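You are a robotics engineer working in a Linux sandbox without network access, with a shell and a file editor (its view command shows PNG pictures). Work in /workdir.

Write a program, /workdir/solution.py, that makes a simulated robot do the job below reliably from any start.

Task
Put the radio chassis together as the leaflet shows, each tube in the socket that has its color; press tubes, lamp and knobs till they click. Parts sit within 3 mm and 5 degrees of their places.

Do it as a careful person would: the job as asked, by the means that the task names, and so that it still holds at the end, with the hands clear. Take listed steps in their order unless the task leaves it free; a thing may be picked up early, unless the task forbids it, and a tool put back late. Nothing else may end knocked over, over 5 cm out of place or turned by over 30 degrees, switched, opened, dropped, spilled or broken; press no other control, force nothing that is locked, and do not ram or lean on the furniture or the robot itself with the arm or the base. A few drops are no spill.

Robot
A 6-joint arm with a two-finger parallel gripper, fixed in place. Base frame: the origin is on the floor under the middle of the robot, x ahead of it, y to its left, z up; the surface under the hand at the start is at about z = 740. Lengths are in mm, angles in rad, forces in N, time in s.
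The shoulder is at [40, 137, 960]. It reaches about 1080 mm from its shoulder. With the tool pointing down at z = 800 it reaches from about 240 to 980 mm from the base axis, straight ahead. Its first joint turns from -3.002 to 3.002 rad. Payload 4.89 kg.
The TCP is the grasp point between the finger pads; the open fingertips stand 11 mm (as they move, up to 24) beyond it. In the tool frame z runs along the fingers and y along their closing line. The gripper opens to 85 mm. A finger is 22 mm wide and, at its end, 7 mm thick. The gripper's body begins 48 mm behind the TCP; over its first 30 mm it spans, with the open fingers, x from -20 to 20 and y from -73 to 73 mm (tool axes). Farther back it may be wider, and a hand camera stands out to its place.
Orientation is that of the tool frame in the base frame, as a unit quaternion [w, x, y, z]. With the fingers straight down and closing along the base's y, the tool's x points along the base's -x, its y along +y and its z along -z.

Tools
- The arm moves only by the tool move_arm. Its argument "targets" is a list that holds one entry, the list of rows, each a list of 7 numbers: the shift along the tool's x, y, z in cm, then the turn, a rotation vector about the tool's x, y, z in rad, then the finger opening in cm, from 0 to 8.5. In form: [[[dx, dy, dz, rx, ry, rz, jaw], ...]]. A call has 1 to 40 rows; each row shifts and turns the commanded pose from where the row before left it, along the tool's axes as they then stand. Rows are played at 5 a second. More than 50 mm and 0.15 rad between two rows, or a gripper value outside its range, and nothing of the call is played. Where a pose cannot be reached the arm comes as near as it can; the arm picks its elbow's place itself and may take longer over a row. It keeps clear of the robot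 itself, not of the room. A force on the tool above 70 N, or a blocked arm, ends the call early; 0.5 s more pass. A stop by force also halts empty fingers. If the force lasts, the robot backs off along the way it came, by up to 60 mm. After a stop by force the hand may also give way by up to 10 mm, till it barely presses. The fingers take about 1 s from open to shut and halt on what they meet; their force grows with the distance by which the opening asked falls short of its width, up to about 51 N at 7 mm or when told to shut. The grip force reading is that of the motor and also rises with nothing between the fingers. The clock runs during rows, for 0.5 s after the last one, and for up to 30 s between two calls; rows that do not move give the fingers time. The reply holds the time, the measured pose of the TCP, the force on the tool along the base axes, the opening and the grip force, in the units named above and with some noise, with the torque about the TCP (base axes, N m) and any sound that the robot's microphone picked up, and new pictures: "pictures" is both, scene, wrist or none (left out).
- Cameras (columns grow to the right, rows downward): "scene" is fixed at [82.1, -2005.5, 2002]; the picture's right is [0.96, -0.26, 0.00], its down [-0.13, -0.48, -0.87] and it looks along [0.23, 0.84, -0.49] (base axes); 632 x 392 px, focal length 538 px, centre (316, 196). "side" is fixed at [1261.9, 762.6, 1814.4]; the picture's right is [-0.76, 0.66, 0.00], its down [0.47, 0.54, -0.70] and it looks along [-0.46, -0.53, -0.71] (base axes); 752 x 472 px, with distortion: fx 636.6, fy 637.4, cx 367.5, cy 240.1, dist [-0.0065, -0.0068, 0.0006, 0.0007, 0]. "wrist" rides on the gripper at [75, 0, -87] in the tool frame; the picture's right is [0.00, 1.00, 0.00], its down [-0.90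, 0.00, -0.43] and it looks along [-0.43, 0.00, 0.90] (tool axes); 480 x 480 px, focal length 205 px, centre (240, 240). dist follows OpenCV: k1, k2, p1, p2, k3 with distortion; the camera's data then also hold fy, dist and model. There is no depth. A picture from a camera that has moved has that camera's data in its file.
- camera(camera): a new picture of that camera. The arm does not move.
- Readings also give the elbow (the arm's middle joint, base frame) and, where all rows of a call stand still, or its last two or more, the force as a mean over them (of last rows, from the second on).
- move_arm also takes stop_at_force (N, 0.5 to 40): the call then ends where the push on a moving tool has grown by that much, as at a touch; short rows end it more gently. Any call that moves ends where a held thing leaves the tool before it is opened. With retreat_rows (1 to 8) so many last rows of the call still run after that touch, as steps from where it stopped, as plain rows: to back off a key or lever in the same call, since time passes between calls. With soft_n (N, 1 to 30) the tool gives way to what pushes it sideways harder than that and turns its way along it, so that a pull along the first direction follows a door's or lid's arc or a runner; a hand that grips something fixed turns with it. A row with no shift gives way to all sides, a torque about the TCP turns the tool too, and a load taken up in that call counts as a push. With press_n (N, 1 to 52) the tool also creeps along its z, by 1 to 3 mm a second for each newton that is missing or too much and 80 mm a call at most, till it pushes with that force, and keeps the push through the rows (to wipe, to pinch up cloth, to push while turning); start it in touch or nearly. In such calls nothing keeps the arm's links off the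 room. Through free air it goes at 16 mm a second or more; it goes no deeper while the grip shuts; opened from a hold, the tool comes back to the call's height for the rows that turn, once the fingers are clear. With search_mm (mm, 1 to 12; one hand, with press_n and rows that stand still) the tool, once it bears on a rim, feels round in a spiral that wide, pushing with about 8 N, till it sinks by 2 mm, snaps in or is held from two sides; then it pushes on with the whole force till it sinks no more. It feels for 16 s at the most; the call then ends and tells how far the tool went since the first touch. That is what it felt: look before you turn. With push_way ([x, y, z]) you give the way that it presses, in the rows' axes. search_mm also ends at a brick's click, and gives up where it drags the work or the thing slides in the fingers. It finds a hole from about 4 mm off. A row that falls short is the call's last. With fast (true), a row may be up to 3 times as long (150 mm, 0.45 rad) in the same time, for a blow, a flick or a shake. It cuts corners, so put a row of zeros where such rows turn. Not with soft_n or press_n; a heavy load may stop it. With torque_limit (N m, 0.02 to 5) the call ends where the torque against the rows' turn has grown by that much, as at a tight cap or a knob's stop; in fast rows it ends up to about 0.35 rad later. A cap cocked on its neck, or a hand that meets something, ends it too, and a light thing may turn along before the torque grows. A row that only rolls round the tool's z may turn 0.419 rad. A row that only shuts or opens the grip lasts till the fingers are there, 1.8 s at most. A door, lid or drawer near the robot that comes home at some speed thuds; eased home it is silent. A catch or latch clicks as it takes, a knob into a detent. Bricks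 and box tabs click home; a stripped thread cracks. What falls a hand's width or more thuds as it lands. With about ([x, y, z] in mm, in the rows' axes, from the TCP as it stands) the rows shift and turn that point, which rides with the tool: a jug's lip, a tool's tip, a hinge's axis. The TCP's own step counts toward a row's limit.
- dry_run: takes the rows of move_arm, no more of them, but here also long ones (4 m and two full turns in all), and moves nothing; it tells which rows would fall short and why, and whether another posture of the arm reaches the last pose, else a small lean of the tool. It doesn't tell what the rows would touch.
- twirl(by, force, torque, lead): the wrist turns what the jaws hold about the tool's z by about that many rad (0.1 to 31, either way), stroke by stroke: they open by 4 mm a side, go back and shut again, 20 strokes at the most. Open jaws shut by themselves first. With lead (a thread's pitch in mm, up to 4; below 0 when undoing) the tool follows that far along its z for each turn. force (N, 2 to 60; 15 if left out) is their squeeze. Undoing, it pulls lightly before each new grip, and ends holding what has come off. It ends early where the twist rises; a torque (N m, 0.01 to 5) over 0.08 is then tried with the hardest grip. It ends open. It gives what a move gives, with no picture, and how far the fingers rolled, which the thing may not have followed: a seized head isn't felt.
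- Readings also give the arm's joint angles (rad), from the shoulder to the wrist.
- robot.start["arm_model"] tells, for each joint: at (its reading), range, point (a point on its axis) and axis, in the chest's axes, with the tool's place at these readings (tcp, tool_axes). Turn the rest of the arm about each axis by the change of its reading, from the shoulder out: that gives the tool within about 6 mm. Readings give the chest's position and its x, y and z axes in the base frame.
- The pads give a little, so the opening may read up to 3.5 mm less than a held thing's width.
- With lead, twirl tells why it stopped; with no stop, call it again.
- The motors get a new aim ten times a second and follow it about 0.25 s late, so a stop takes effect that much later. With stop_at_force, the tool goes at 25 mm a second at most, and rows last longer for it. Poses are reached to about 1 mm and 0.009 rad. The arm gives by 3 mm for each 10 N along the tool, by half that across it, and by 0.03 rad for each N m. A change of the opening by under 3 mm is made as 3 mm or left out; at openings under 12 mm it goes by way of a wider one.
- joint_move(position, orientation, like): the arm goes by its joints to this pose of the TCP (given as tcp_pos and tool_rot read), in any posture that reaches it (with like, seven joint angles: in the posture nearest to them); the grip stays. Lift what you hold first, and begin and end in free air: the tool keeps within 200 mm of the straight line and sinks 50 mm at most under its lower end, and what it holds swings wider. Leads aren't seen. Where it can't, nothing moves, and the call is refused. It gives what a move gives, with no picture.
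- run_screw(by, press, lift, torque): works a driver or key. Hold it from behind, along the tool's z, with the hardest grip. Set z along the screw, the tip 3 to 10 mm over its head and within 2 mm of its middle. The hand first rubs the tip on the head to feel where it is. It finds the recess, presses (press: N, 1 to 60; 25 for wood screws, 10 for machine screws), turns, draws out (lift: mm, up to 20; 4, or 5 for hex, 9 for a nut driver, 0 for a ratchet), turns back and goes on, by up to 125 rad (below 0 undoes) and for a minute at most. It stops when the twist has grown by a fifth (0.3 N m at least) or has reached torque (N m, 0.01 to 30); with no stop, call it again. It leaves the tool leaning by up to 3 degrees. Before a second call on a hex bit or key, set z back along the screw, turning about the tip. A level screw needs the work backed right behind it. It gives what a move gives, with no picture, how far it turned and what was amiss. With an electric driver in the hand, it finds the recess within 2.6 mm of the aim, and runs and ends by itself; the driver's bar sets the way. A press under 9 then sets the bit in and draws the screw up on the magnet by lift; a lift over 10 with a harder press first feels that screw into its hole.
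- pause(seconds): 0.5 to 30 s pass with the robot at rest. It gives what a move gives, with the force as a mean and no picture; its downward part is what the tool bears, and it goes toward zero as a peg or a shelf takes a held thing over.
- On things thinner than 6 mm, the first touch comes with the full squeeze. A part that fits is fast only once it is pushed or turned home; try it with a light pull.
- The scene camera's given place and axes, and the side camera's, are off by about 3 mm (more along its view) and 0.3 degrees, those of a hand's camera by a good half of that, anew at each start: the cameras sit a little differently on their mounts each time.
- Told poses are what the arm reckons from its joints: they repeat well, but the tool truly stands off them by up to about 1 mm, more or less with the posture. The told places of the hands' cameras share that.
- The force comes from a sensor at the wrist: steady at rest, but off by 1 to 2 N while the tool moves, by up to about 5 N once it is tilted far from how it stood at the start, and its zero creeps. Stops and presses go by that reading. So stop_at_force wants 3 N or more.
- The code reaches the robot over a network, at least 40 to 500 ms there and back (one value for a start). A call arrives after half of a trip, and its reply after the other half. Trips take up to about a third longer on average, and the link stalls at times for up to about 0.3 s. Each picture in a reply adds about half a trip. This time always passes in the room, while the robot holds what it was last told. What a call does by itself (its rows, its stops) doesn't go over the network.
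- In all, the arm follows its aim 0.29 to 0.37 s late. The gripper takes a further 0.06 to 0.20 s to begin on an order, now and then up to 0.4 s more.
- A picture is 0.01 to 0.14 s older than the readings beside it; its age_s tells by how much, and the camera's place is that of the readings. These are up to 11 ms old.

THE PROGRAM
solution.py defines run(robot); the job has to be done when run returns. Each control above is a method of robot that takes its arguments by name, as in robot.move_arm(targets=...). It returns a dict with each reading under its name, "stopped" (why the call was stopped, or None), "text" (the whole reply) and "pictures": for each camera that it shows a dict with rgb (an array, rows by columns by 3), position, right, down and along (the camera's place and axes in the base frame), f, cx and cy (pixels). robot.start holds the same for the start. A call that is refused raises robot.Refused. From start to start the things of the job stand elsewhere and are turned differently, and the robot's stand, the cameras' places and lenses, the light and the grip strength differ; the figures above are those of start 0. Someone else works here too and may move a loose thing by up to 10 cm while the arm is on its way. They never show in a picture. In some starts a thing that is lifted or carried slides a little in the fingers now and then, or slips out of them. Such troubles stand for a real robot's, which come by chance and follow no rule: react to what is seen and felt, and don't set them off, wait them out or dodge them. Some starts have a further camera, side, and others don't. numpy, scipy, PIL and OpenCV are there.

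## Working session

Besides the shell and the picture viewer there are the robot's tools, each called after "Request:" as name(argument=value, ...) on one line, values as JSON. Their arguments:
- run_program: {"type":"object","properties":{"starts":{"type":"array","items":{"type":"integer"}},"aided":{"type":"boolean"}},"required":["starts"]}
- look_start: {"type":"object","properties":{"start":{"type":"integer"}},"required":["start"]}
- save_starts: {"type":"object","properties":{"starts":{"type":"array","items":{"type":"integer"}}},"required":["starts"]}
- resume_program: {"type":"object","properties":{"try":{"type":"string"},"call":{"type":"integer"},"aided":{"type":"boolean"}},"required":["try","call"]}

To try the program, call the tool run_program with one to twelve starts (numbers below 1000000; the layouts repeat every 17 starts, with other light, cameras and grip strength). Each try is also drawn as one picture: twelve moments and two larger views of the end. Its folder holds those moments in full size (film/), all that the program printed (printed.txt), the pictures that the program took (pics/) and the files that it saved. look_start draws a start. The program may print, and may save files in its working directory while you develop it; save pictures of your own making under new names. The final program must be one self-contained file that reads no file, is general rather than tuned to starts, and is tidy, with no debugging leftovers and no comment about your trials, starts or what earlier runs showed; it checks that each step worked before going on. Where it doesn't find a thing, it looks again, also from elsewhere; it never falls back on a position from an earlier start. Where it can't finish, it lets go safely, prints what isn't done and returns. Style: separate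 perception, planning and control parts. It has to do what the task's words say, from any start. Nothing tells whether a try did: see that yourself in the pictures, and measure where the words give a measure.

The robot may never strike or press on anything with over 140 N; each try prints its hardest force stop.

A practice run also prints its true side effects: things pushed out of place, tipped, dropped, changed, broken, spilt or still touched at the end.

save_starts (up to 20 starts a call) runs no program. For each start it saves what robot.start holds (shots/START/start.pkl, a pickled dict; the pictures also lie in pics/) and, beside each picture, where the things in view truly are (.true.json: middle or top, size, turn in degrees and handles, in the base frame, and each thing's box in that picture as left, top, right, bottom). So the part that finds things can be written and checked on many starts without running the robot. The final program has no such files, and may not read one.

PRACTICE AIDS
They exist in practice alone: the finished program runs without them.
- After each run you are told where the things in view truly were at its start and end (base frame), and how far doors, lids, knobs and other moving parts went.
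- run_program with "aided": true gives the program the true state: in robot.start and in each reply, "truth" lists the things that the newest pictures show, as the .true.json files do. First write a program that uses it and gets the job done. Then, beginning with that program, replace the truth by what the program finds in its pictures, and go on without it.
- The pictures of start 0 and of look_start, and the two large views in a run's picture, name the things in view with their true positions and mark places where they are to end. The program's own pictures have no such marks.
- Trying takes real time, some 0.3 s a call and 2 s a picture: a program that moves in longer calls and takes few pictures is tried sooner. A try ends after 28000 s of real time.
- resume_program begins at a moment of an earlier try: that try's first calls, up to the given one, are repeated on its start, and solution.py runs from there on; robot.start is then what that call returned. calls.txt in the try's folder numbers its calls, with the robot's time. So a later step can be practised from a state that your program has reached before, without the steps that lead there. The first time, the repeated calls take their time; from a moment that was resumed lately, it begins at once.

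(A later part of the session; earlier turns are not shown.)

```bash
cd /workdir && cat src/b_models.py
```

```text
# ======================================================================================
# Models of the kit and of the hand
# ======================================================================================
# A part's frame has z up and x to the back as the part sits on the chassis, and its origin in the
# middle of its foot. The chassis has x to its back, y to its left and its origin on the table.

DECK, DIAL_BLOCK = 40.0, 18.0
SOCKETS = {'green': (4, -120), 'red': (4, 0), 'gold': (4, 120), 'black': (62, -16), 'white': (62, 120)}
CAPACITOR_RING, LAMP_RING = (62, 52), (-56, -10)
CAN_FRAMES = (4, -60), (4, 60)
SHAFTS = (-63, -114), (-63, -52), (-63, 26)
SPEAKER_SLOTS = (-72.2, 100.05)
LEAFLET_SLOPE = np.pi / 3

# log(red / green), log(blue / green) and log(brightness) of the materials, less those of the table.
# SHADE is added to these on a face that gets only reflected light.
GREY, SHADE = np.array([0.11, 0.19]), np.array([0.02, -0.17, -0.55])
COLOURS = {
    'wood': (0.33, -0.15, 0.0), 'dark wood': (0.38, -0.13, -0.25), 'steel': (0.14, 0.01, -0.1),
    'aluminium': (0.11, 0.16, 0.3), 'rim': (0.11, 0.14, 0.3), 'mirror': (0.08, 0.17, 0.05),
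    'brass': (0.33, -0.55, -0.4), 'copper': (0.68, -0.6, -0.6), 'iron': (0.13, 0.15, -1.15),
    'bakelite': (0.42, -0.06, -1.05), 'getter': (0.09, 0.2, -0.45), 'red': (1.08, -0.1, -0.7),
    'green': (-0.45, -0.27, -0.65), 'gold': (0.34, -0.66, -0.3), 'white': (0.11, 0.19, 0.35),
    'black': (0.13, 0.15, -1.05), 'blue': (-0.23, 0.69, -0.9), 'amber': (0.54, -0.72, -0.1),
    'gasket': (0.15, 0.15, -0.05), 'paper': (0.15, 0.21, -0.95), 'board': (0.37, -0.04, -0.3),
    'ivory': (0.16, 0.0, 0.5), 'scale': (0.42, -0.55, 0.05), 'hole': (0.2, 0.0, -0.8)}


def slots(x, y, z, height, colour):
    """The two upright channels that hold the speaker's panel."""
    return [Box((-6.3, s * 35.75, 0), (6.3, s * 44.95, height), colour, at=shift(x, y, z),
                cavity=Box((-3.4, 0, -5), (3.4, s * 41.8, height + 5), None)) for s in (-1, 1)]


def chassis_shape():
    def ring(place, radius, bore, height, colour):
        return Cone((0, height), radius, colour, bore, shift(*place, DECK))

    solids = [Box((-88.8, -147.4, 0), (88.8, 151, DECK), 'steel'),
              Box((40.3, -137, DECK), (83.5, -72, DECK + 38.6), 'iron'),
              Box((47, -124, DECK + 38.6), (77, -85, DECK + 50), 'iron'),
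              ring(CAPACITOR_RING, 14.5, 10.85, 11, 'blue'), ring(LAMP_RING, 8, 4.9, 7, 'brass')]
    solids += [ring(place, 17.5, 13.75, 10.2, colour) for colour, place in SOCKETS.items()]
    solids += [Box((-17.7, -17.7, 0), (17.7, 17.7, 8), 'bakelite', at=shift(*place, DECK),
                   cavity=Box((-14.87, -14.87, -5), (14.87, 14.87, 15), None)) for place in CAN_FRAMES]
    for place in SHAFTS:
        at = shift(*place, DECK)
        solids += [Cone((0, 31.2), 4.8, 'brass', at=at, rims=(True, False)), Cone((31.2, 33), 11, 'brass', at=at),
                   Cone((33, 49.2), 3, 'steel', at=at, rims=(True, False)),
                   Cone((49.2, 51), (3, 1.5), 'steel', at=at, rims=(False, False))]
    return Shape(solids + slots(*SPEAKER_SLOTS, DECK, 31.4, 'steel'))


def tube_tray_shape():
    solids = [Box((-100.5, -110, 0), (100.5, 110, 6), 'wood'), Box((-80, -14, 6), (-52, 14, 12.8), 'dark wood')]
    solids += [Box((x - 22, -100, 6), (x + 22, 100, 14), 'dark wood') for x in (9, 79)]
    return Shape(solids + [Cone((13, 14.1), 14.4, 'dark wood', at=shift(x, y), rims=(False, True))
                           for x, y in product((9, 79), (-78, 0, 78))], 2.5)


def parts_tray_shape():
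    return Shape([Box((-105, -115, 0), (105, 115, 6), 'wood')] + slots(62.5, 58, 6, 28, 'dark wood'), 2.5)


def leaflet_shape():
    """The lower part of the board that the leaflet is printed on."""
    return Shape([Box((3, -210.7, 0), (125, 210.7, 1.5), 'white', at=about(Y, -LEAFLET_SLOPE))], 8)


def tube_shape(colour, height, radius, belly, neck):
    rise = height - neck[0]
    return Shape(lathe((0, 11.7), (3.3, 12.5, 'bakelite', True), (7.2, 12.5, 'brass', True),
                       (21.2, 12.4, 'bakelite', True), (belly[0], radius, colour, False),
                       (belly[1], radius, colour, False), (*neck, colour, True),
                       *[(neck[0] + rise * np.sin(a), 12.2 * np.cos(a), 'getter', False) for a in (0.45, 0.9, 1.3)]))


def capacitor_shape():
    return Shape(lathe((0, 9.5), (1, 10.4, 'aluminium', False), (11.6, 10.4, 'aluminium', True),
                       (61, 10.4, 'blue', True), (63.5, 10.4, 'aluminium', False), (65.5, 9.2, 'aluminium', True)), 3)


def lamp_shape():
    return Shape(lathe((0, 4.1), (10.8, 4.6, 'brass', True), (15.6, 6.8, 'amber', False),
                       (25, 6.8, 'amber', False), (29.5, 4.7, 'amber', True)), 2)


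def shield_shape():
    return Shape([Cone((0, 1), 20.55, 'rim', 18.05, rims=(True, False)),
                  Cone((1, 57), 20.55, 'mirror', 18.05, rims=(False, False)),
                  Cone((57, 58), 20.55, 'rim', 18.05, rims=(False, True))])


def knob_shape(radius, cap):
    return Shape(lathe((0, radius), (15.2, radius, 'bakelite', False), (17, radius - 1.7, 'bakelite', False))
                 + [Cone((15.5, 17.6), cap, 'brass', rims=(False, True))], 3)


def can_shape():
    return Shape([Box((-13.3, -13.3, 0.6), (13.3, 13.3, 59.2), 'copper'),
                  Cone((58.5, 60.4), 3.8, 'hole', rims=(False, True))], 3.5, 2.2)


def speaker_shape():
    at, face = shift(z=37) @ about(Y, np.pi / 2), (True, False)
    return Shape([Box((-2.4, -40.75, 0), (2.4, 40.75, 84), 'board'), Cone((-2.6, -1), 33, 'gasket', 29, at, face),
                  Cone((-2.6, -1), 29, 'paper', 7.3, at, (False, False)), Cone((-2.6, -1), 7.3, 'gasket', 0, at, face),
                  Cone((2.4, 16.7), (31, 13.6), 'steel', at=at), Cone((16.7, 28.3), 12.2, 'iron', at=at)])


def dial_shape():
    return Shape([Box((-25, -88, 0), (25, 88, 5), 'ivory'), Box((7, -83, 4), (21, 83, 5.2), 'scale')]
                 + [Cone((4, 5.2), 3.6, 'hole', at=shift(-5, y), rims=(False, True)) for y in (-70, -8, 70)])


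def finger_reach(opening):
    """How far the fingertips stand beyond the TCP."""
    return np.sqrt(57.15 ** 2 - (opening / 2 - 4.9) ** 2) - 32.6


@lru_cache(None)
def hand_boxes(opening):
    """The gripper as boxes in the tool frame."""
    tip, inner = finger_reach(opening), opening / 2
    finger = [(11, inner, inner + 8, tip - 37.5, tip), (9, inner + 5, inner + 14, tip - 37.5, tip - 13),
              (19.5, inner + 1, inner + 15, tip - 66, tip - 38), (14, inner + 8, inner + 25, tip - 50, tip - 35),
              (14, inner + 8, inner + 32, -95, tip - 44)]
    boxes = [Box((-x, s * y0, z0), (x, s * y1, z1), None) for x, y0, y1, z0, z1 in finger for s in (-1, 1)]
    return boxes + [Box((-20, -max(inner + 8, 40), -100), (20, max(inner + 8, 40), -48), None),
                    Box((-38, -42, -145), (38, 42, -84), None)]


ATTACHMENTS = [Box((38, -17, -122), (100, 17, -78), None), Box((-59, -24, -119), (-38, 24, -79), None)]
DOWN = frame(np.diag([-1.0, 1.0, -1.0]))
FULL_OPENING = 85


@dataclass(eq=False)
class Grasp:
    """A pose of the tool in a part's frame, the width that the fingers meet, and its drawbacks as a cost."""
    tool: np.ndarray
    width: float
    cost: float


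def grasps(width, spots, leans, depths, offsets=(0,), cost=0.0):
    """Grasps that close along the y axes of `spots`, lean about them, and reach `depths` beyond them."""
    found = []
    for (rank, spot), lean, depth, offset in product(enumerate(spots), leans, depths, offsets):
        tool = spot @ about(Y, np.radians(lean)) @ DOWN @ shift(offset, 0, depth - finger_reach(width))
        drawbacks = (lean / (45 if lean > 0 else 38)) ** 2 + 0.5 * (1 - depth / max(depths)) + 0.06 * abs(offset)
        found.append(Grasp(tool, width, cost + 0.1 * rank + drawbacks))
    return found


def makeshift_grasps(thing):
    """Grasps from all round the thing's pinches, as far as the hand stays clear of the thing itself."""
    found = []
    for (width, spot), lean, depth, offset in product(thing.pinches, np.arange(24) * np.pi / 12, (2.5, 6), (0, 7, -7)):
        tool = spot @ about(Y, lean) @ shift(offset, 0, depth - finger_reach(width))
        points = apply(inverse(tool), thing.shape.points)
        if not any(box.holds(points).any() for box in hand_boxes(round(width) + (2 if width > 7 else 4))):
            cost = 0.04 * length(spot[:3, 3] - thing.shape.middle) + 4 / depth + 0.15 * abs(offset)
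            found.append(Grasp(tool, width, cost))
    return found


@dataclass(eq=False)
class Thing:
    """Something on the table.

    `colour` is the material that marks it out, `rests` are the ways in which it can stand or lie,
    and `symmetry` tells in how many turns about its z axis it is the same (0 if it is round).
    `grasps` are fit for mounting it. `pinches` are all the places where two pads can hold it, each
    a width and a pose whose y axis is the closing line. On a thin thing the fingers `sink` deeper than
    they are planned to, as they may brush what it lies on. `shunned` are poses of the tool that failed.
    """
    name: str
    shape: Shape
    colour: str
    rests: list
    symmetry: int = 1
    grasps: list = field(default_factory=list)
    pinches: list = field(default_factory=list)
    sink: float = 0.0
    shunned: list = field(default_factory=list)
    pose: np.ndarray = None
    lost_at: np.ndarray = None
    clicked: bool = False
    presses: int = 0
    failures: int = 0

    @property
    def middle(self):
        return apply(self.pose, self.shape.middle)

    def lose(self):
        """Forgets the pose, but not the place where the thing was last."""
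        if self.pose is not None:
            self.lost_at, self.pose = self.middle, None

    def grounded(self, pose):
        """`pose`, shifted so that the thing rests on the plane z = 0 with its middle over the origin."""
        lowest = apply(pose, self.shape.cloud)[:, 2].min()
        return moved(pose, -apply(pose, self.shape.middle) * (1, 1, 0) - lowest * UP)

    def spun_like(self, pose, model):
        """`pose`, turned about its own z axis as near to `model` as the thing's symmetry allows."""
        between = inverse(pose) @ model
        angle = np.arctan2(between[1, 0] - between[0, 1], between[0, 0] + between[1, 1])
        if self.symmetry:
            angle = round(angle * self.symmetry / (2 * np.pi)) * 2 * np.pi / self.symmetry
        return pose @ about(Z, angle)


@dataclass(eq=False)
class Seat:
    """Where a part belongs: its foot in the chassis frame, and how far it slides in from above.

    `nudges` are the offsets along the chassis with which it is tried in turn. They are for a part
    that would swing in the fingers if the hand felt round for the hole.
    """
    name: str
    place: tuple
    depth: float
    clicks: bool = False
    nudges: tuple = (0, 0, 0)
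    part: Thing = None
    failures: int = 0

    @property
    def done(self):
        return self.part is not None and (self.part.clicked or not self.clicks)


def tilts(*degrees):
    return list(about(Y, np.radians(degrees)))


LEANS = (0, 15, -15, 30, -30, 45, -45, 60, -60, 75, -75, 90, -90, 105, -105, 120, 135, 150)
CROSSWISE = (60, 75, -75, 90, -90, 105, -105, 120)
BOTH_WAYS = np.eye(4), about(Z, np.pi)
ALONG_X, ALONG_Z = about(Z, np.pi / 2), about(X, np.pi / 2)


def pinches(width, x=(0,), y=(0,), z=(0,), closing=np.eye(4)):
    return [(width, shift(*place) @ closing) for place in product(x, y, z)]


def tube(colour, height, radius, belly, neck):
    return Thing(colour + ' tube', tube_shape(colour, height, radius, belly, neck), colour, tilts(0, 89), 0,
                 grasps(2 * radius, [shift(z=np.mean(belly))], LEANS, (4, 7, 11, 16), (0, 4, -4))
                 + grasps(25, [shift(z=12)], CROSSWISE, (4, 8), cost=4),
                 pinches(2 * radius, z=belly) + pinches(25, z=(3, 10, 18)) + pinches(24, z=[neck[0] + 2])
                 + pinches(height, z=[height / 2] if height < 80 else [], closing=ALONG_Z))


def capacitor():
    return Thing('capacitor', capacitor_shape(), 'blue', tilts(0, 90), 0,
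                 grasps(21, [shift(z=50)], LEANS, (4, 7, 11, 14), (0, 4, -4))
                 + grasps(21, [shift(z=33), shift(z=16)], CROSSWISE, (4, 7), cost=1),
                 pinches(21, z=range(3, 64, 12)) + pinches(65.5, x=(0, 6), z=[32.75], closing=ALONG_Z))


def can():
    return Thing('coil can', can_shape(), 'copper', tilts(0, 90), 4,
                 grasps(28, [shift(z=44), shift(z=50)], LEANS, (4, 7, 11, 14))
                 + grasps(28, [shift(z=z) for z in (33, 22, 12)], CROSSWISE, (4, 9), cost=1),
                 pinches(28, x=(-9, 0, 9), z=range(4, 60, 13)) + pinches(60, x=(-9, 0, 9), z=[30], closing=ALONG_Z))


def shield():
    return Thing('shield', shield_shape(), 'rim', tilts(0, 90, 12), 0,
                 grasps(40, [shift(z=47)], LEANS, (6, 12))
                 + grasps(40, [shift(z=29), shift(z=12)], CROSSWISE, (6,), cost=1),
                 pinches(40, z=range(3, 58, 13)) + pinches(58, x=[18], z=[29], closing=ALONG_Z)
                 + pinches(6.3, y=[17.4], z=(5, 53)))


def lamp():
    endwise = [shift(z=15) @ ALONG_Z @ way for way in BOTH_WAYS]
    return Thing('lamp', lamp_shape(), 'amber', tilts(0, 90), 0,
                 grasps(13.6, [shift(z=20)], LEANS, (2, 3.5, 5, 7), (0, 5, -5, 8, -8))
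                 + grasps(30, endwise, (0,), (3, 4.5), (0, 4, -4, 8, -8), cost=5),
                 pinches(13.6, z=(16, 24)) + pinches(9, z=(2, 6)) + pinches(30, x=(0, 2), z=[15], closing=ALONG_Z))


def knob(name, radius, cap):
    return Thing(name, knob_shape(radius, cap), 'bakelite', tilts(0, 90, 20, 180), 0,
                 grasps(2 * radius, [shift(z=9), shift(z=5)], LEANS, (2, 4, 6.5)),
                 pinches(2 * radius, z=(3, 8, 13)) + pinches(17.3, x=(0, radius - 5), z=[8.7], closing=ALONG_Z))


def dial_plate():
    spots = [shift(y=y, z=2.5) @ ALONG_X @ way for y in (0, 15, -15, 30, -30) for way in BOTH_WAYS]
    return Thing('dial plate', dial_shape(), 'ivory', tilts(0), 1, grasps(50, spots, (0, 15, -15), (-0.7, 1.8, 4.3)),
                 [(width, spot @ way) for way in (np.eye(4), about(X, np.pi)) for width, spot in
                  pinches(50, y=range(-80, 81, 20), z=[3], closing=ALONG_X)
                  + pinches(5, x=(-17, 17), y=range(-80, 81, 40), z=[2.5], closing=ALONG_Z)], sink=2.7)


def speaker():
    corners = [shift(y=30 * side, z=75) @ about(X, -side * angle) @ ALONG_X @ way
               for angle, side, way in product((0.5, 0.8, 1.05, 1.3), (-1, 1), BOTH_WAYS)]
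    magnet = shift(25.5, 0, 37)
    holds = (grasps(4.8, [shift(z=77) @ ALONG_X @ way for way in BOTH_WAYS], (0,), (6.5,))
             + grasps(4.8, corners, (0,), (6,), cost=3)
             + grasps(81.5, [shift(z=z) @ way for z in (56, 64, 48) for way in BOTH_WAYS],
                      (0, 30, -30, 50, -50, 60, -60, 70, -70, 80, -80, 105, -105), (6, 10), cost=1.5)
             + grasps(24.4, [magnet], (45, 60), (1,), cost=8)
             + grasps(24.4, [magnet @ BOTH_WAYS[1]], (-45, -60), (1,), cost=8))
    spots = (pinches(4.8, y=(-33, 0, 33), z=(7, 77), closing=ALONG_X) + pinches(81.5, z=(10, 42, 74))
             + pinches(31, x=[12.9], z=[37], closing=ALONG_X)
             + [(24.4, magnet @ about(X, angle)) for angle in np.arange(6) * np.pi / 6])
    on_side = list(about(Y, np.pi / 2) @ about(Z, np.radians([42, -42])))
    return Thing('speaker', speaker_shape(), 'board', tilts(0, 44, 90, 127, -90) + on_side, 1, holds,
                 [(width, spot @ way) for way in (np.eye(4), about(X, np.pi)) for width, spot in spots])


def kit():
    """The loose parts, the easiest to tell first."""
    return [dial_plate(), speaker(), can(), can(), capacitor(),
            tube('red', 78, 14.5, (41.6, 56), (65.9, 11.6)), tube('green', 66.4, 13.2, (36, 43.5), (53.7, 12)),
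            tube('gold', 78, 14.5, (41.6, 56), (65.9, 11.6)), tube('white', 86, 17.6, (44, 63), (74, 11.7)),
            tube('black', 90, 18.9, (46.5, 66.8), (78, 11.9)), lamp(), knob('large knob', 15.9, 8.15),
            knob('small knob', 12.4, 6.25), knob('small knob', 12.4, 6.25), shield(), shield()]


def leaflet_steps():
    """The leaflet's steps, each a list of the seats that it fills."""
    return [[Seat('capacitor', (*CAPACITOR_RING, DECK + 0.5), 10.5)]
            + [Seat('coil can', (*place, DECK), 8) for place in CAN_FRAMES],
            [Seat(colour + ' tube', (*place, DECK + 2), 8.2, True) for colour, place in SOCKETS.items()],
            [Seat('shield', (*SOCKETS[colour], DECK), 80) for colour in ('red', 'gold')],
            [Seat('lamp', (*LAMP_RING, DECK + 1), 6, True),
             Seat('speaker', (*SPEAKER_SLOTS, DECK), 31.4, nudges=(0, 1.6, -1.6, 3.2, -3.2))],
            [Seat('dial plate', (-58, -44, DECK + 33), 18)],
            [Seat(name, (*place, DECK + 41.8), 9.3, True)
             for name, place in zip(('small knob', 'large knob', 'small knob'), SHAFTS)]]
```

```bash
cd /workdir && cat src/d_planning.py; cat build.py
```

```text
# ======================================================================================
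# Planning
# ======================================================================================

BACK_OFF = 45.0
LIFT = 35.0
HOVER = 14.0
ROOM = 12.0
CARRY_HEIGHT = 105.0
MAX_LEAN = 1.45
REGRASP_COST = 1.5
LOWEST_ANGLES, HIGHEST_ANGLES = np.array([-2.0, -1.5, -0.91, -2.95]), np.array([2.0, 1.5, 1.3, 2.95])
SLACK = 0.05


class Kinematics:
    """The arm's joint angles in closed form, in the posture that it starts in."""

    def __init__(self, start):
        model = start['arm_model']
        points, axes = np.array(model['point']), np.array(model['axis'])
        self.base = points[0] + start['chest position']
        self.upper, self.fore = (length(np.cross(points[b] - points[a], axes[1])) for a, b in ((1, 3), (3, 4)))
        self.side = dot(points[5] - points[0], axes[1])
        self.wrist = abs(dot(points[6] - points[5], axes[5]))
        self.hand = dot(model['tcp'] - points[5], axes[6])

    def solve(self, tools):
        """Returns the angles (turret, pitch, swing, roll) that make up the tools' orientations,
        the elbow's bend, and points along the wrist and the forearm."""
        x, z = tools[..., :3, 0], tools[..., :3, 2]
        centre = tools[..., :3, 3] - self.hand * z - self.base
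        turret = (np.arctan2(centre[..., 1], centre[..., 0])
                  - np.arcsin(np.clip(self.side / length(centre[..., :2]), -1, 1)))
        ahead = np.stack([np.cos(turret), np.sin(turret), 0 * turret], -1)
        left = np.cross(UP, ahead)
        link = unit(np.cross(z, left))
        angles = np.stack([turret, np.arctan2(-link[..., 2], dot(link, ahead)), np.arcsin(np.clip(dot(z, left), -1, 1)),
                           np.arctan2(dot(np.cross(x, link), z), -dot(link, x))], -1)
        corner = centre - self.wrist * link
        out, up = dot(corner, ahead), corner[..., 2]
        cosine = (out ** 2 + up ** 2 - self.upper ** 2 - self.fore ** 2) / (2 * self.upper * self.fore)
        bend = np.arccos(np.clip(cosine, -1, 1))
        lift = np.arctan2(out, up) - np.arctan2(self.fore * np.sin(bend), self.upper + self.fore * np.cos(bend))
        elbow = self.upper * (np.sin(lift)[..., None] * ahead + np.cos(lift)[..., None] * UP)
        end = corner - self.side * left
        links = [(centre + 100 * z, centre - 25 * z), (centre, corner - 25 * link), (corner, end - 25 * left),
                 (end, (end + elbow) / 2)]
        return angles, bend, self.base + np.stack([a + t * (b - a) for a, b in links for t in np.linspace(0, 1, 6)], -2)

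    def reaches(self, tools, slack=0.0):
        """Which poses the joints reach with the hand clear of the forearm and of the robot's body."""
        angles, bend, _ = self.solve(tools)
        folding = bend + 0.5 * np.maximum(-0.6 - angles[..., 1], 0)
        return ((bend > 0.2 - slack) & (folding < 2.38 + slack)
                & np.all((angles > LOWEST_ANGLES - slack) & (angles < HIGHEST_ANGLES + slack), -1))

    def strain(self, tools):
        """A cost of each pose for the arm; infinite where it can't be reached."""
        angles, bend, _ = self.solve(tools)
        return np.where(self.reaches(tools), 3 * np.maximum(0.55 - bend, 0) + 0.01 * angles[..., 3] ** 2, np.inf)

    def upright(self, tool):
        """The pose with the wrist straightened, so that the fingers point down."""
        turret, _, _, roll = self.solve(tool)[0]
        return moved(about(Z, turret) @ DOWN @ about(Z, roll), tool[:3, 3])

    def between(self, start, goal):
        """Poses along a straight line that start and end gently, with the wrist turning within its range."""
        angles = self.solve(np.array([start, goal]))[0]
        size = max(length(goal[:3, 3] - start[:3, 3]) / 30, np.abs(angles[1] - angles[0]).sum() / 0.095)
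        t = (1 - np.cos(np.linspace(0, np.pi, int(size) + 3)[1:, None])) / 2
        turret, pitch, swing, roll = (angles[0] + t * (angles[1] - angles[0])).T
        rotation = about(Z, turret) @ about(Y, pitch) @ about(X, swing) @ DOWN @ about(Z, roll)
        return moved(rotation, start[:3, 3] + t * (goal[:3, 3] - start[:3, 3]))


class Obstacles:
    """The table, the leaflet behind the chassis and the things in the scene, less those left out."""

    def __init__(self, scene, kinematics, *without):
        self.kinematics, self.scene = kinematics, scene
        clouds = [apply(thing.pose, thing.shape.cloud) for thing in scene.things(*without)]
        self.points = np.vstack([[[0, 0, scene.floor + 9]], *clouds])
        self.points = self.points[self.points[:, 2] > scene.floor + 2]
        self.tree = cKDTree(self.points)

    def over_planes(self, points):
        return np.minimum(points[..., 2] - self.scene.floor, self.scene.leaflet_gap(points))

    def gap(self, points, limit):
        return np.minimum(self.tree.query(points, distance_upper_bound=limit)[0], self.over_planes(points))

    def clearance(self, tools, opening, load=None):
        """How far the hand, the arm and a load (points in the tool frame) stay from everything, up to ROOM."""
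        boxes = hand_boxes(round(opening)) + ATTACHMENTS
        low, high = np.array([box.low for box in boxes]), np.array([box.high for box in boxes])
        corners = np.vstack([list(product(*zip(a, b))) for a, b in zip(low, high)])
        hand = apply(tools, corners)
        gaps = np.minimum(self.over_planes(hand).min(-1), ROOM)
        gaps = np.minimum(gaps, (self.gap(self.kinematics.solve(tools)[2], 52 + ROOM).min(-1) - 52))
        if load is not None:
            gaps = np.minimum(gaps, self.gap(apply(tools, load), ROOM).min(-1))
        near = self.points[np.all((self.points > hand.min((0, 1)) - ROOM) & (self.points < hand.max((0, 1)) + ROOM), 1)]
        for k in np.flatnonzero(gaps > 0):
            local = (near - tools[k, :3, 3]) @ tools[k, :3, :3]
            local = local[(local[:, 2] < high[0, 2] + ROOM) & (np.abs(local[:, 1]) < high[:, 1].max() + ROOM)]
            local = local[(np.abs(local[:, 0]) < 20 + ROOM) | (local[:, 2] < ROOM - 78)][:, None]
            if len(local):
                outside = np.maximum(np.maximum(low - local, local - high), 0)
                gaps[k] = min(gaps[k], np.sqrt(dot(outside, outside).min()))
        return gaps


@dataclass
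class Stance:
    """A pose of the tool on a part, and the opening with which the fingers come or go."""
    cost: float
    tool: np.ndarray = None
    opening: float = 0.0


@dataclass
class Transfer:
    """One move of a part: to its seat, or to a rest on the table from which it can be taken better."""
    cost: float
    width: float
    pick: Stance
    place: Stance
    target: np.ndarray
    seat: Seat = None


def backed_off(tool, distance=BACK_OFF):
    return tool @ shift(z=-distance)


class Planner:
    """Chooses grasps, viewpoints and routes that are within reach and clear of everything known."""

    def __init__(self, scene, start):
        self.scene, self.kinematics = scene, Kinematics(start)

    def obstacles(self, *without):
        return Obstacles(self.scene, self.kinematics, *without)

    def part_for(self, seat):
        """The loose part to take for a seat: rather one that gave no trouble, lies on the chassis or stands upright."""
        def rank(part):
            return part.failures - 2 * self.scene.is_stray(part) - (0 if part.pose is None else 0.5 * part.pose[2, 2])

        return min((part for part in self.scene.loose_parts() if part.name == seat.name), key=rank)

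    @staticmethod
    def spins(part, pose):
        """The poses in which the part is the same; for a round one, one of them has y level."""
        if part.symmetry:
            return pose @ about(Z, np.arange(part.symmetry) * 2 * np.pi / part.symmetry)
        return pose @ about(Z, np.arctan2(pose[2, 1], pose[2, 0] + 1e-9) + np.arange(24) * np.pi / 12)

    def stance(self, tools, width, obstacles, lift, plays, shunned=()):
        """The best of these poses for taking or leaving a part. `plays` pairs spare openings with costs."""
        lean = np.arccos(np.clip(-tools[:, 2, 2], -1, 1))
        if lean.min() > MAX_LEAN:
            return Stance(np.inf)
        costs = 0.25 * lean ** 2 + 3 * tools[:, 2, 1] ** 2 * (np.abs(tools[:, 2, 1]) > 0.55)
        for failed in shunned:
            costs += 3 * alike(failed, tools, 9, 0.35)
        costs = costs + np.maximum.reduce([self.kinematics.strain(poses) for poses in
                                           (tools, backed_off(tools), moved(tools, lift * UP))])
        best = Stance(np.inf)
        for k in np.argsort(costs):
            if costs[k] >= best.cost or lean[k] > MAX_LEAN:
                continue
            shut = obstacles.clearance(tools[k:k + 1], width)[0]
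            if shut > 1.2:
                shut = min(shut, obstacles.clearance(moved(tools[k], np.outer([10, 25, lift], UP)), width).min())
            for play, drawback in plays if shut > 1.2 else ():
                opening = min(width + play, FULL_OPENING)
                approach = backed_off(tools[k], np.array([0, 12, 28, BACK_OFF]))
                gap = min(shut, obstacles.clearance(approach, opening).min())
                cost = costs[k] + drawback + 1.5 * max(1 - gap / 6, 0) ** 2 + 0.1 * (1 - gap / ROOM)
                if gap > 1.2 and cost < best.cost:
                    best = Stance(cost, tools[k], opening)
                if gap >= shut:
                    break
        return best

    def placement(self, part, grip, width, target, seat, obstacles):
        """The best stance in which to leave a part that is held with this grip at a target."""
        lift = seat.depth + HOVER if seat else LIFT
        return self.stance(self.spins(part, target) @ grip, width, obstacles, lift, ((7, 0),))

    def corrected(self, stance, part, grip, width, target, seat):
        """The stance adapted to a new grip and target. Where room is short, a slight tilt is let pass."""
        obstacles, pose = self.obstacles(part), stance.tool @ inverse(grip)
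        goal = part.spun_like(target, pose)
        tools = [goal @ grip]
        if length(rotation_vector(inverse(goal) @ pose)) < 0.06:
            tools.append(moved(stance.tool, (goal - pose)[:3, 3]))
        for tool in tools:
            if obstacles.clearance(tool[None], stance.opening)[0] > 0.3 and self.kinematics.reaches(tool, SLACK / 2):
                return replace(stance, tool=tool)
        return self.placement(part, grip, width, target, seat, obstacles)

    def picker(self, part, pose, obstacles):
        """A function that gives the best stance for taking a part in this pose with a grasp."""
        sources, plays = self.spins(part, pose), ((16, 0), (10, 0.2), (6, 0.6))

        @lru_cache(None)
        def pick(grasp):
            return self.stance(sources @ grasp.tool, grasp.width, obstacles, LIFT, plays, part.shunned)

        return pick

    def transfer(self, part, choices, picker, target, seat, obstacles, bound=np.inf):
        """The best way to move a part to a target with one of these grasps; None if all cost `bound` or more."""
        best = None
        for grasp in sorted(choices, key=lambda grasp: grasp.cost):
            cost = grasp.cost if seat else 0.4 * grasp.cost
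            if cost >= bound:
                break
            pick = picker(grasp)
            if cost + pick.cost < bound:
                place = self.placement(part, grasp.tool, grasp.width, target, seat, obstacles)
                if cost + pick.cost + place.cost < bound:
                    bound = cost + pick.cost + place.cost
                    best = Transfer(bound, grasp.width, pick, place, target, seat)
        return best

    def staging_spot(self, obstacles):
        """The roomiest place on the table between the trays and the chassis, or else amid all things."""
        scene = self.scene
        fixtures = scene.things(*scene.parts)
        corners = np.array([thing.pose[:2, 3] for thing in (fixtures if len(fixtures) > 2 else scene.things())])
        spots = np.random.default_rng(0).dirichlet(np.full(len(corners), 3 / len(corners)), 300) @ corners
        return np.append(spots[np.argmax(cKDTree(obstacles.points[:, :2]).query(spots)[0])], scene.floor)

    def staging_poses(self, part, obstacles, rests=None):
        """Poses on the free table in several directions: in these rests, or else in those that are easy to take."""
        spot, poses = self.staging_spot(obstacles), []
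        for rest in rests or part.rests[1 if part.name in ('lamp', 'speaker') else 0:2]:
            turns = part.symmetry if abs(rest[2, 2]) > 0.999 else 1
            headings = spread(0, 2 * np.pi / turns, 1.05 if turns == 1 else 0.5) if turns else [0.0]
            poses += [moved(part.grounded(about(Z, heading) @ rest), spot) for heading in headings]
        return poses

    def first_transfer(self, part, pose, seat, obstacles, stages, bound=np.inf):
        """The first move on the cheapest way to the seat that passes one pose of each stage at most."""
        picker = self.picker(part, pose, obstacles)
        best = self.transfer(part, part.grasps, picker, self.scene.seat_pose(seat), seat, obstacles, bound)
        for rest in stages[0] if stages else ():
            left = (best.cost if best else bound) - REGRASP_COST
            first = self.transfer(part, part.grasps, picker, rest, None, obstacles, left)
            onward = first and self.first_transfer(part, rest, seat, obstacles, stages[1:], left - first.cost)
            if onward:
                best = replace(first, cost=first.cost + onward.cost + REGRASP_COST)
        return best

    def removal(self, part, *ignored):
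        """A move of a part to the free table by any grip that there is room for; or None."""
        obstacles, choices, best = self.obstacles(part, *ignored), makeshift_grasps(part), None
        picker = self.picker(part, part.pose, obstacles)
        for rests, lift in ((part.rests, 0), ([part.pose], 7)):
            for rest in [] if best else self.staging_poses(part, obstacles, rests):
                bound = best.cost if best else np.inf
                best = self.transfer(part, choices, picker, moved(rest, lift * UP), None, obstacles, bound) or best
        return best

    def next_transfer(self, part, seat):
        """The next move on the way of a part to its seat, or None."""
        obstacles = self.obstacles(part)
        easy, every = (self.staging_poses(part, obstacles, rests) for rests in (None, part.rests))
        best = (self.first_transfer(part, part.pose, seat, obstacles, [easy])
                or self.first_transfer(part, part.pose, seat, obstacles, [every, easy]))
        if best and best.pick.cost < 3:
            return best
        removal = self.removal(part)
        return removal if removal and (not best or removal.pick.cost < best.pick.cost - 1.5) else best

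    def way_to_table(self, part, grip, width):
        """The best way to put a held part down, or None."""
        obstacles = self.obstacles(part)
        for rests in (None, part.rests, [part.pose]):
            places = [(self.placement(part, grip, width, rest, None, obstacles), rest)
                      for rest in self.staging_poses(part, obstacles, rests)]
            place, rest = min(places, key=lambda entry: entry[0].cost)
            if place.tool is not None:
                return Transfer(place.cost, width, None, place, rest)
        return None

    def clearing(self, part):
        """The part, or else a neighbour that hems it in, with a move to the free table; or None.

        A seated neighbour is taken only if it lifts out easily and the part can then be gripped.
        """
        if removal := self.removal(part):
            return part, removal
        scene = self.scene
        fast = [seat.part for seat in scene.seats if seat.clicks or seat.depth > LIFT / 3]
        gaps = {other: length(other.middle - part.middle) - other.shape.radius
                for other in scene.things(part, scene.chassis, *scene.trays, *fast)}
        for other in sorted(gaps, key=gaps.get)[:4]:
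            helps = gaps[other] < 80 and (other in scene.loose_parts() or self.removal(part, other))
            if helps and (removal := self.removal(other)):
                return other, removal
        return None

    def lift(self, part, tool, width):
        """The step by which to lift a part: straight up, unless something hangs over it."""
        obstacles, back = self.obstacles(part), inverse(part.pose)
        points = apply(back, obstacles.points[length(obstacles.points - part.middle) < part.shape.radius + 1.5 * LIFT])

        def cost(step):
            swept = part.shape.blocks(points, np.tile(rotate(back, -step), (len(points), 1)), 0.3)
            cramped = obstacles.clearance(moved(tool, np.outer(np.linspace(0.15, 1, 7), step)), width).min() < 0.5
            return swept.sum() + 50 * cramped + 0.3 * length(step[:2])

        return min(LIFT * np.vstack([UP] + [UP + slant * circle(1, 1) for slant in (0.4, 0.9)]), key=cost)

    def pressing(self, part):
        """The stance in which the shut fingertips lie on top of a part."""
        heart = apply(part.pose, (part.shape.cloud[:, 2].max() - 8) * Z)
        tools = [frame(origin=heart) @ about(Z, heading) @ about(Y, lean) @ DOWN @ shift(z=-8 - finger_reach(0))
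                 for heading in np.arange(24) * np.pi / 12 for lean in (0, 0.15, 0.3, 0.45)]
        return self.stance(np.array(tools), 0, self.obstacles(part), HOVER, ((0, 0),))

    def overview(self, height, spacing):
        """Poses in arcs at a height over the table, from which the camera covers all of it."""
        poses = []
        for k, radius in enumerate(spread(490, 930, spacing)):
            for angle in spread(-1.05, 0.8, 1.3 * spacing / radius)[::1 if k % 2 else -1]:
                on_table = about(Z, angle) @ shift(radius, 0, self.scene.floor) @ DOWN
                poses.append(self.raised(on_table, self.scene.floor + height))
        return poses

    def viewpoint(self, point, heading, slant, distance=210):
        """A free pose of the tool, as near as can be to one whose camera looks at the point that way."""
        changes = np.array(list(product((0, 0.4, -0.4, 0.9, -0.9, 1.5, -1.5, 2.3, -2.3, 3.1), (0, 0.15, 0.3, 0.5),
                                        (0, 25, 55, 100))))
        headings, slants, distances = (changes + (heading, slant, distance)).T
        tools = about(Z, headings) @ about(Y, 0.3 - slants) @ DOWN
        sight = rotate(about(Z, headings) @ about(Y, -slants), -UP)
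        tools = moved(tools, point - distances[:, None] * sight - rotate(tools, self.scene.camera.mount[:3, 3]))
        costs = self.kinematics.strain(tools) + np.abs(changes) @ (1, 2, 0.01)
        obstacles, lowest = self.obstacles(), self.scene.floor + CARRY_HEIGHT + 15
        for k in np.argsort(costs)[:np.isfinite(costs).sum()]:
            if tools[k, 2, 3] > lowest and obstacles.clearance(tools[k:k + 1], FULL_OPENING)[0] >= ROOM:
                return tools[k]
        return None

    def raised(self, tool, height):
        """The pose brought up to this height, and drawn toward the robot as far as the arm's reach demands."""
        inward = unit((self.kinematics.base - tool[:3, 3]) * (1, 1, 0))
        poses = moved(tool, max(height - tool[2, 3], 0) * UP + np.outer(np.arange(0, 200, 8), inward))
        return poses[np.argmax(self.kinematics.reaches(poses, SLACK / 2))]

    def route(self, start, goal, opening, held=None, grip=None):
        """Poses from start to goal, if need be by way of a pose nearer to the robot; or None."""
        direct = self.arch(start, goal, opening, held, grip)
        if direct is not None or not self.kinematics.reaches(goal, SLACK):
            return direct
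        halfway = (start + goal)[:3, 3] / 2
        nearer = halfway + 0.12 * (self.kinematics.base - halfway) * (1, 1, 0)
        via = self.raised(frame(self.kinematics.upright(goal)[:3, :3], nearer), self.scene.floor + 220)
        legs = [self.arch(a, b, opening, held, grip) for a, b in ((start, via), (via, goal))]
        return None if any(leg is None for leg in legs) else np.concatenate(legs)

    def arch(self, start, goal, opening, held, grip):
        """Poses that rise from start, pass over everything and come down to goal; or None."""
        obstacles = self.obstacles(held)
        load = apply(inverse(grip), held.shape.cloud[::3]) if held else None
        lowest = np.vstack([[[0, 0, 25]], load]) if held else np.array([[0, 0, 25]])
        hang = max(-rotate(pose, lowest)[:, 2].min() for pose in (start, goal))
        short = length(goal[:3, 3] - start[:3, 3]) < 60
        for height in self.scene.floor + hang + np.arange(30 if short else CARRY_HEIGHT, 300, 15):
            first, last = self.raised(start, height), self.raised(goal, height)
            legs = [self.kinematics.between(a, b) for a, b in ((start, first), (first, last), (last, goal))]
            if not all(self.kinematics.reaches(leg[:-1], SLACK).all() for leg in legs[1:]):
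                continue
            gaps = [obstacles.clearance(leg, opening, carried).min() for leg, carried in zip(legs, (None, load, load))]
            if gaps[1] >= ROOM - 2 and min(gaps) > 0.5:
                return np.concatenate([leg for leg in legs if not np.allclose(leg[0], leg[-1], atol=1e-5)] or legs[-1:])
        return None


"""build.py [final | drops[prob] | name,name,...]: joins src/ into solution.py"""
import glob,sys
final=sys.argv[1:]==['final']
parts=[open(f).read().strip('\n') for f in sorted(glob.glob('/workdir/src/[a-z]_*.py')) if not(final and 'z_dev' in f)]
text='\n\n\n'.join(parts)+'\n'
if final: text=''.join(l for l in text.splitlines(True) if not l.rstrip().endswith('# dev'))
elif sys.argv[1:] and sys.argv[1].startswith('drops'): text+=f'DROPS = {sys.argv[1][5:] or 1}\n'
elif sys.argv[1:]: text+=f'ONLY = {sys.argv[1].split(",")!r}\n'
compile(text,'solution.py','exec'); open('/workdir/solution.py','w').write(text); print(len(text.splitlines()),'lines')
```

```bash
cd /workdir && python build.py final && awk 'length>120{print FILENAME": "FNR": "length}' solution.py; grep -nE 'report|trace|keep\(|skip|dump|plan_note|describe|change\(|# dev|open\(|pickle|truth' solution.py; python - <<'EOF'
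import ast,re,collections
src=open('/workdir/solution.py').read()
t=ast.parse(src)
defs=[]
for n in ast.walk(t):
    if isinstance(n,(ast.FunctionDef,ast.ClassDef)): defs.append(n.name)
for n in t.body:
    if isinstance(n,ast.Assign):
        for x in ast.walk(n.targets[0]):
            if isinstance(x,ast.Name): defs.append(x.id)
    if isinstance(n,(ast.Import,ast.ImportFrom)):
        for a in n.names: defs.append(a.asname or a.name)
for d in sorted(set(defs)):
    c=len(re.findall(r'\b'+d+r'\b',src))
    if c<2: print('unused',d)
# undefined names
import builtins
stores={n.id for n in ast.walk(t) if isinstance(n,ast.Name) and isinstance(n.ctx,ast.Store)}|set(defs)|{a.arg for n in ast.walk(t) if isinstance(n,ast.arguments) for a in n.args+n.kwonlyargs+([n.vararg] if n.vararg else [])+([n.kwarg] if n.kwarg else [])}|{n.name for n in ast.walk(t) if isinstance(n,ast.ExceptHandler)}
print({n.id for n in ast.walk(t) if isinstance(n,ast.Name) and n.id not in stores and not hasattr(builtins,n.id)})
# unused locals
for f in ast.walk(t):
    if isinstance(f,ast.FunctionDef):
        st={n.id for n in ast.walk(f) if isinstance(n,ast.Name) and isinstance(n.ctx,ast.Store)}|{a.arg for a in f.args.args}
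        ld={n.id for n in ast.walk(f) if isinstance(n,ast.Name) and isinstance(n.ctx,ast.Load)}
        u=st-ld-{'_','self'}
        if u: print(f.name,u)
EOF
cat dev/lg.py; ls runs | tail
```

```text
2144 lines
unused run
set()
sections {'step'}
creases {'step'}
"""lg.py run-prefix: one line per part and start"""
import sys,glob,re
for d in sorted(glob.glob(f'/workdir/runs/{sys.argv[1]}*')):
    try: L=open(d+'/log.txt').read().split('\n')
    except FileNotFoundError: print(d,'no log'); continue
    out=[]; full=len(sys.argv)>2
    for l in L:
        t=l.strip()
        if t.startswith('SURVEYED'): out.append(re.sub(r'\s+',' ',t[9:])+'\n')
        elif t.startswith('TROUBLE'): out.append('!!'+t[8:]+'\n')
        elif t.startswith('PLAN'):
            m=re.search(r'PLAN (.*?) \[.*lean (\S+) (\S+)',t); a,b=map(int,m[2].split('>'))
            if full or b>20 or m[3]=='stage': out.append(f"{m[1].split()[0]}:{m[2]}{'S' if m[3]=='stage' else ''}")
        elif t.startswith('FELT'): out.append('felt-'+t.split()[1])
        elif t.startswith('found') and (' 0.00 ' in t or any('views' in o for o in out)): out.append('<'+' '.join(t.split('[')[0].split()[1:])+'>')
        elif t.startswith('SEATED'):
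            v=[float(x) for x in re.findall(r'-?\d+\.\d*',t)]
            if max(map(abs,v[:3]))>2.2 or max(map(abs,v[3:]))>3.5: out.append('('+re.sub(r'\s+',' ',t[7:])+')')
    s=int(d.split('start')[-1]); print(f'== {s} L{s%17} seated {sum("SEATED" in l for l in L)}',' '.join(out))
019_start419
019_start424
020_start513
020_start517
020_start518
020_start522
023_start11
023_start2015
023_start2019
023_start518
```

```bash
cd /workdir && rm -rf src_024 && cp -r src src_024 && cp solution.py final_024.py
```

```text
(no output)
```

Request:
run_program(starts=[3014,3024,3025,3009])

```text
start 3014: the program ran to its end; ended at 1448 s after 370 calls; force stops 0; side effects: none; picture: runs/024_start3014/film.png
truly, at the start (base frame, mm): radio chassis middle [947.0, -61.0, 785.0], turned -94.0 degrees; tube shield middle [700.0, 270.0, 775.0], turned 12.0 degrees; coil can middle [751.0, -520.0, 754.0], turned 32.0 degrees; tube shield middle [680.0, 133.0, 775.0], turned -160.0 degrees; coil can middle [832.0, -445.0, 776.0], turned -90.0 degrees; filter capacitor middle [897.0, 259.0, 773.0], turned 145.0 degrees; radio speaker middle [836.0, -297.0, 788.0], turned -90.0 degrees; dial plate middle [760.0, -355.0, 760.0], turned -90.0 degrees; gold radio tube middle [765.0, 235.0, 785.0], turned -90.0 degrees; red radio tube middle [834.0, 313.0, 785.0], turned -90.0 degrees; green radio tube middle [895.0, 200.0, 753.0], turned -177.0 degrees; white radio tube middle [835.0, 235.0, 789.0], turned -90.0 degrees; black radio tube middle [892.0, 326.0, 762.0], turned 19.0 degrees; dial lamp middle [821.0, 367.0, 747.0], turned 93.0 degrees; small radio knob middle [701.0, -356.0, 755.0], turned 92.0 degrees; large tuning knob middle [661.0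, -294.0, 755.0], turned -145.0 degrees
truly, at the end (base frame, mm): radio chassis middle [947.0, -61.0, 785.0], turned -94.0 degrees; tube shield middle [952.0, -63.0, 809.0], turned 1.0 degrees; coil can middle [955.0, -3.0, 810.0], turned 87.0 degrees; tube shield middle [958.0, 56.0, 809.0], turned 81.0 degrees; coil can middle [947.0, -123.0, 810.0], turned -93.0 degrees; filter capacitor middle [1012.0, -15.0, 813.0], turned 134.0 degrees; radio speaker middle [896.0, 40.0, 821.0], turned -94.0 degrees; dial plate middle [887.0, -103.0, 816.0], turned -94.0 degrees; gold radio tube middle [959.0, 57.0, 821.0], turned -116.0 degrees; red radio tube middle [951.0, -63.0, 821.0], turned 55.0 degrees; green radio tube middle [944.0, -183.0, 815.0], turned -168.0 degrees; white radio tube middle [1017.0, 53.0, 825.0], turned -88.0 degrees; black radio tube middle [1008.0, -82.0, 827.0], turned 178.0 degrees; dial lamp middle [891.0, -69.0, 795.0], turned -70.0 degrees; small radio knob middle [877.0, -172.0, 829.0], turned 111.0 degrees; large tuning knob middle [881.0, -111.0, 829.0], turned -124.0 degrees
coil can: it slipped out of the fingers
The radio is put together.

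start 3024: the program ran to its end; ended at 1407 s after 401 calls; force stops 0; side effects: none; picture: runs/024_start3024/film.png
truly, at the start (base frame, mm): radio chassis middle [769.0, -161.0, 785.0], turned -95.0 degrees; tube shield middle [495.0, 238.0, 772.0], turned -105.0 degrees; coil can middle [711.0, -495.0, 776.0], turned -171.0 degrees; tube shield middle [509.0, 87.0, 775.0], turned 103.0 degrees; coil can middle [752.0, -552.0, 754.0], turned -170.0 degrees; filter capacitor middle [556.0, 33.0, 779.0], turned -95.0 degrees; radio speaker middle [686.0, -397.0, 788.0], turned -90.0 degrees; dial plate middle [610.0, -455.0, 760.0], turned -90.0 degrees; gold radio tube middle [743.0, 77.0, 755.0], turned -81.0 degrees; red radio tube middle [734.0, 222.0, 754.0], turned 149.0 degrees; green radio tube middle [685.0, 57.0, 779.0], turned -90.0 degrees; white radio tube middle [685.0, 135.0, 789.0], turned -90.0 degrees; black radio tube middle [570.0, 110.0, 766.0], turned -166.0 degrees; dial lamp middle [530.0, 182.0, 753.0], turned -68.0 degrees; small radio knob middle [534.0, -542.0, 755.0], turned 145.0 degrees; large tuning knob middle [509.0, -459.0, 755.0], turned -70.0 degrees
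truly, at the end (base frame, mm): radio chassis middle [770.0, -161.0, 785.0], turned -95.0 degrees; tube shield middle [784.0, -44.0, 809.0], turned -123.0 degrees; coil can middle [768.0, -224.0, 810.0], turned -95.0 degrees; tube shield middle [773.0, -164.0, 809.0], turned 85.0 degrees; coil can middle [779.0, -104.0, 810.0], turned -5.0 degrees; filter capacitor middle [836.0, -118.0, 813.0], turned -91.0 degrees; radio speaker middle [721.0, -59.0, 821.0], turned -95.0 degrees; dial plate middle [707.0, -202.0, 816.0], turned -95.0 degrees; gold radio tube middle [784.0, -44.0, 821.0], turned 166.0 degrees; red radio tube middle [773.0, -164.0, 821.0], turned -157.0 degrees; green radio tube middle [763.0, -283.0, 815.0], turned -142.0 degrees; white radio tube middle [842.0, -49.0, 825.0], turned -98.0 degrees; black radio tube middle [830.0, -185.0, 827.0], turned -91.0 degrees; dial lamp middle [713.0, -168.0, 795.0], turned 173.0 degrees; small radio knob middle [697.0, -271.0, 829.0], turned 174.0 degrees; large tuning knob middle [702.0, -210.0, 829.0], turned -40.0 degrees
The radio is put together.

start 3025: the program ran to its end; ended at 1281 s after 363 calls; force stops 0; side effects: none; picture: runs/024_start3025/film.png
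truly, at the start (base frame, mm): radio chassis middle [951.0, -123.0, 785.0], turned -89.0 degrees; tube shield middle [654.0, 277.0, 775.0], turned 85.0 degrees; coil can middle [832.0, -433.0, 776.0], turned -90.0 degrees; tube shield middle [669.0, 144.0, 775.0], turned -91.0 degrees; coil can middle [857.0, -510.0, 776.0], turned -25.0 degrees; filter capacitor middle [758.0, 113.0, 779.0], turned -91.0 degrees; radio speaker middle [836.0, -347.0, 788.0], turned -90.0 degrees; dial plate middle [760.0, -405.0, 760.0], turned -90.0 degrees; gold radio tube middle [713.0, 219.0, 760.0], turned 11.0 degrees; red radio tube middle [933.0, 93.0, 755.0], turned 126.0 degrees; green radio tube middle [828.0, 112.0, 779.0], turned -91.0 degrees; white radio tube middle [829.0, 190.0, 789.0], turned -91.0 degrees; black radio tube middle [795.0, 270.0, 791.0], turned 76.0 degrees; dial lamp middle [697.0, 64.0, 747.0], turned 141.0 degrees; small radio knob middle [648.0, -457.0, 753.0], turned 57.0 degrees; large tuning knob middle [695.0, -405.0, 755.0], turned 89.0 degrees
truly, at the end (base frame, mm): radio chassis middle [951.0, -123.0, 785.0], turned -89.0 degrees; tube shield middle [954.0, -5.0, 809.0], turned -49.0 degrees; coil can middle [955.0, -184.0, 810.0], turned 1.0 degrees; tube shield middle [955.0, -124.0, 809.0], turned -95.0 degrees; coil can middle [955.0, -64.0, 810.0], turned 0.0 degrees; filter capacitor middle [1013.0, -73.0, 813.0], turned -88.0 degrees; radio speaker middle [893.0, -26.0, 821.0], turned -89.0 degrees; dial plate middle [894.0, -169.0, 816.0], turned -90.0 degrees; gold radio tube middle [954.0, -5.0, 821.0], turned 120.0 degrees; red radio tube middle [955.0, -125.0, 821.0], turned -138.0 degrees; green radio tube middle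 [956.0, -245.0, 815.0], turned -159.0 degrees; white radio tube middle [1012.0, -4.0, 825.0], turned -97.0 degrees; black radio tube middle [1013.0, -140.0, 827.0], turned -22.0 degrees; dial lamp middle [895.0, -135.0, 795.0], turned -54.0 degrees; small radio knob middle [888.0, -99.0, 829.0], turned -28.0 degrees; large tuning knob middle [889.0, -177.0, 829.0], turned 102.0 degrees
small knob: the arm stopped on its way
The radio is put together.

start 3009: the program ran to its end; ended at 1103 s after 310 calls; force stops 0; side effects: none; picture: runs/024_start3009/film.png
truly, at the start (base frame, mm): radio chassis middle [784.0, -60.0, 785.0], turned -89.0 degrees; tube shield middle [494.0, 317.0, 773.0], turned -180.0 degrees; coil can middle [506.0, -276.0, 776.0], turned 109.0 degrees; tube shield middle [513.0, 120.0, 773.0], turned -142.0 degrees; coil can middle [714.0, -463.0, 776.0], turned -73.0 degrees; filter capacitor middle [615.0, 157.0, 779.0], turned -90.0 degrees; radio speaker middle [686.0, -297.0, 788.0], turned -90.0 degrees; dial plate middle [610.0, -355.0, 760.0], turned -90.0 degrees; gold radio tube middle [770.0, 173.0, 755.0], turned -130.0 degrees; red radio tube middle [574.0, 245.0, 760.0], turned 25.0 degrees; green radio tube middle [685.0, 157.0, 779.0], turned -90.0 degrees; white radio tube middle [685.0, 235.0, 789.0], turned -90.0 degrees; black radio tube middle [615.0, 313.0, 791.0], turned -90.0 degrees; dial lamp middle [546.0, 194.0, 753.0], turned 0.0 degrees; small radio knob middle [614.0, -478.0, 753.0], turned -114.0 degrees; large tuning knob middle [552.0, -269.0, 755.0], turned -179.0 degrees
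truly, at the end (base frame, mm): radio chassis middle [784.0, -60.0, 785.0], turned -89.0 degrees; tube shield middle [786.0, 58.0, 809.0], turned 141.0 degrees; coil can middle [788.0, -121.0, 810.0], turned -179.0 degrees; tube shield middle [788.0, -61.0, 809.0], turned -158.0 degrees; coil can middle [787.0, -1.0, 810.0], turned 1.0 degrees; filter capacitor middle [846.0, -9.0, 813.0], turned -102.0 degrees; radio speaker middle [725.0, 38.0, 821.0], turned -89.0 degrees; dial plate middle [726.0, -107.0, 816.0], turned -89.0 degrees; gold radio tube middle [786.0, 58.0, 821.0], turned -47.0 degrees; red radio tube middle [788.0, -62.0, 821.0], turned -87.0 degrees; green radio tube middle [789.0, -182.0, 815.0], turned -147.0 degrees; white radio tube middle [844.0, 59.0, 825.0], turned -105.0 degrees; black radio tube middle [846.0, -77.0, 827.0], turned -118.0 degrees; dial lamp middle [728.0, -72.0, 795.0], turned -87.0 degrees; small radio knob middle [722.0, -176.0, 829.0], turned -39.0 degrees; large tuning knob middle [721.0, -114.0, 829.0], turned -168.0 degrees
The radio is put together.
```

```bash
cd /workdir && cmp solution.py final_024.py && ls runs/024_start3025 && cat runs/024_start3025/printed.txt && tail -60 runs/024_start3025/calls.txt | cut -c1-260
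```

```text
calls.txt
film
film.png
pics
printed.txt
solution.py
small knob: the arm stopped on its way
The radio is put together.
304 1095.7 s move_arm
305 1100.4 s move_arm
306 1102.0 s move_arm
307 1103.5 s move_arm
308 1104.8 s move_arm
309 1106.1 s move_arm
310 1107.8 s move_arm
311 1110.0 s move_arm
312 1111.9 s move_arm
313 1113.8 s move_arm
314 1116.3 s move_arm
315 1118.9 s move_arm
316 1120.8 s move_arm
317 1122.4 s move_arm
318 1124.1 s move_arm
319 1126.8 s move_arm
320 1131.7 s move_arm
321 1137.1 s move_arm
322 1139.8 s move_arm
323 1146.0 s move_arm
324 1150.8 s move_arm
325 1152.7 s move_arm
326 1154.6 s move_arm
327 1155.8 s move_arm
328 1158.6 s move_arm
329 1161.0 s move_arm
330 1167.4 s move_arm
331 1172.0 s move_arm
332 1176.9 s move_arm
333 1181.9 s move_arm
334 1186.6 s move_arm
335 1193.2 s move_arm
336 1198.7 s move_arm
337 1201.3 s move_arm
338 1206.2 s move_arm
339 1211.1 s move_arm
340 1216.2 s move_arm
341 1218.1 s move_arm
342 1220.0 s move_arm
343 1225.6 s move_arm
344 1231.1 s move_arm
345 1232.9 s move_arm
346 1237.1 s move_arm
347 1238.9 s move_arm
348 1240.3 s move_arm
349 1241.8 s move_arm
350 1243.1 s move_arm
351 1244.6 s move_arm
352 1246.9 s move_arm
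353 1248.7 s move_arm
354 1250.6 s move_arm
355 1256.3 s move_arm
356 1259.1 s move_arm
357 1260.8 s move_arm
358 1262.5 s move_arm
359 1264.2 s move_arm
360 1266.8 s move_arm
361 1271.8 s move_arm
362 1276.5 s move_arm
363 1281.3 s move_arm
```

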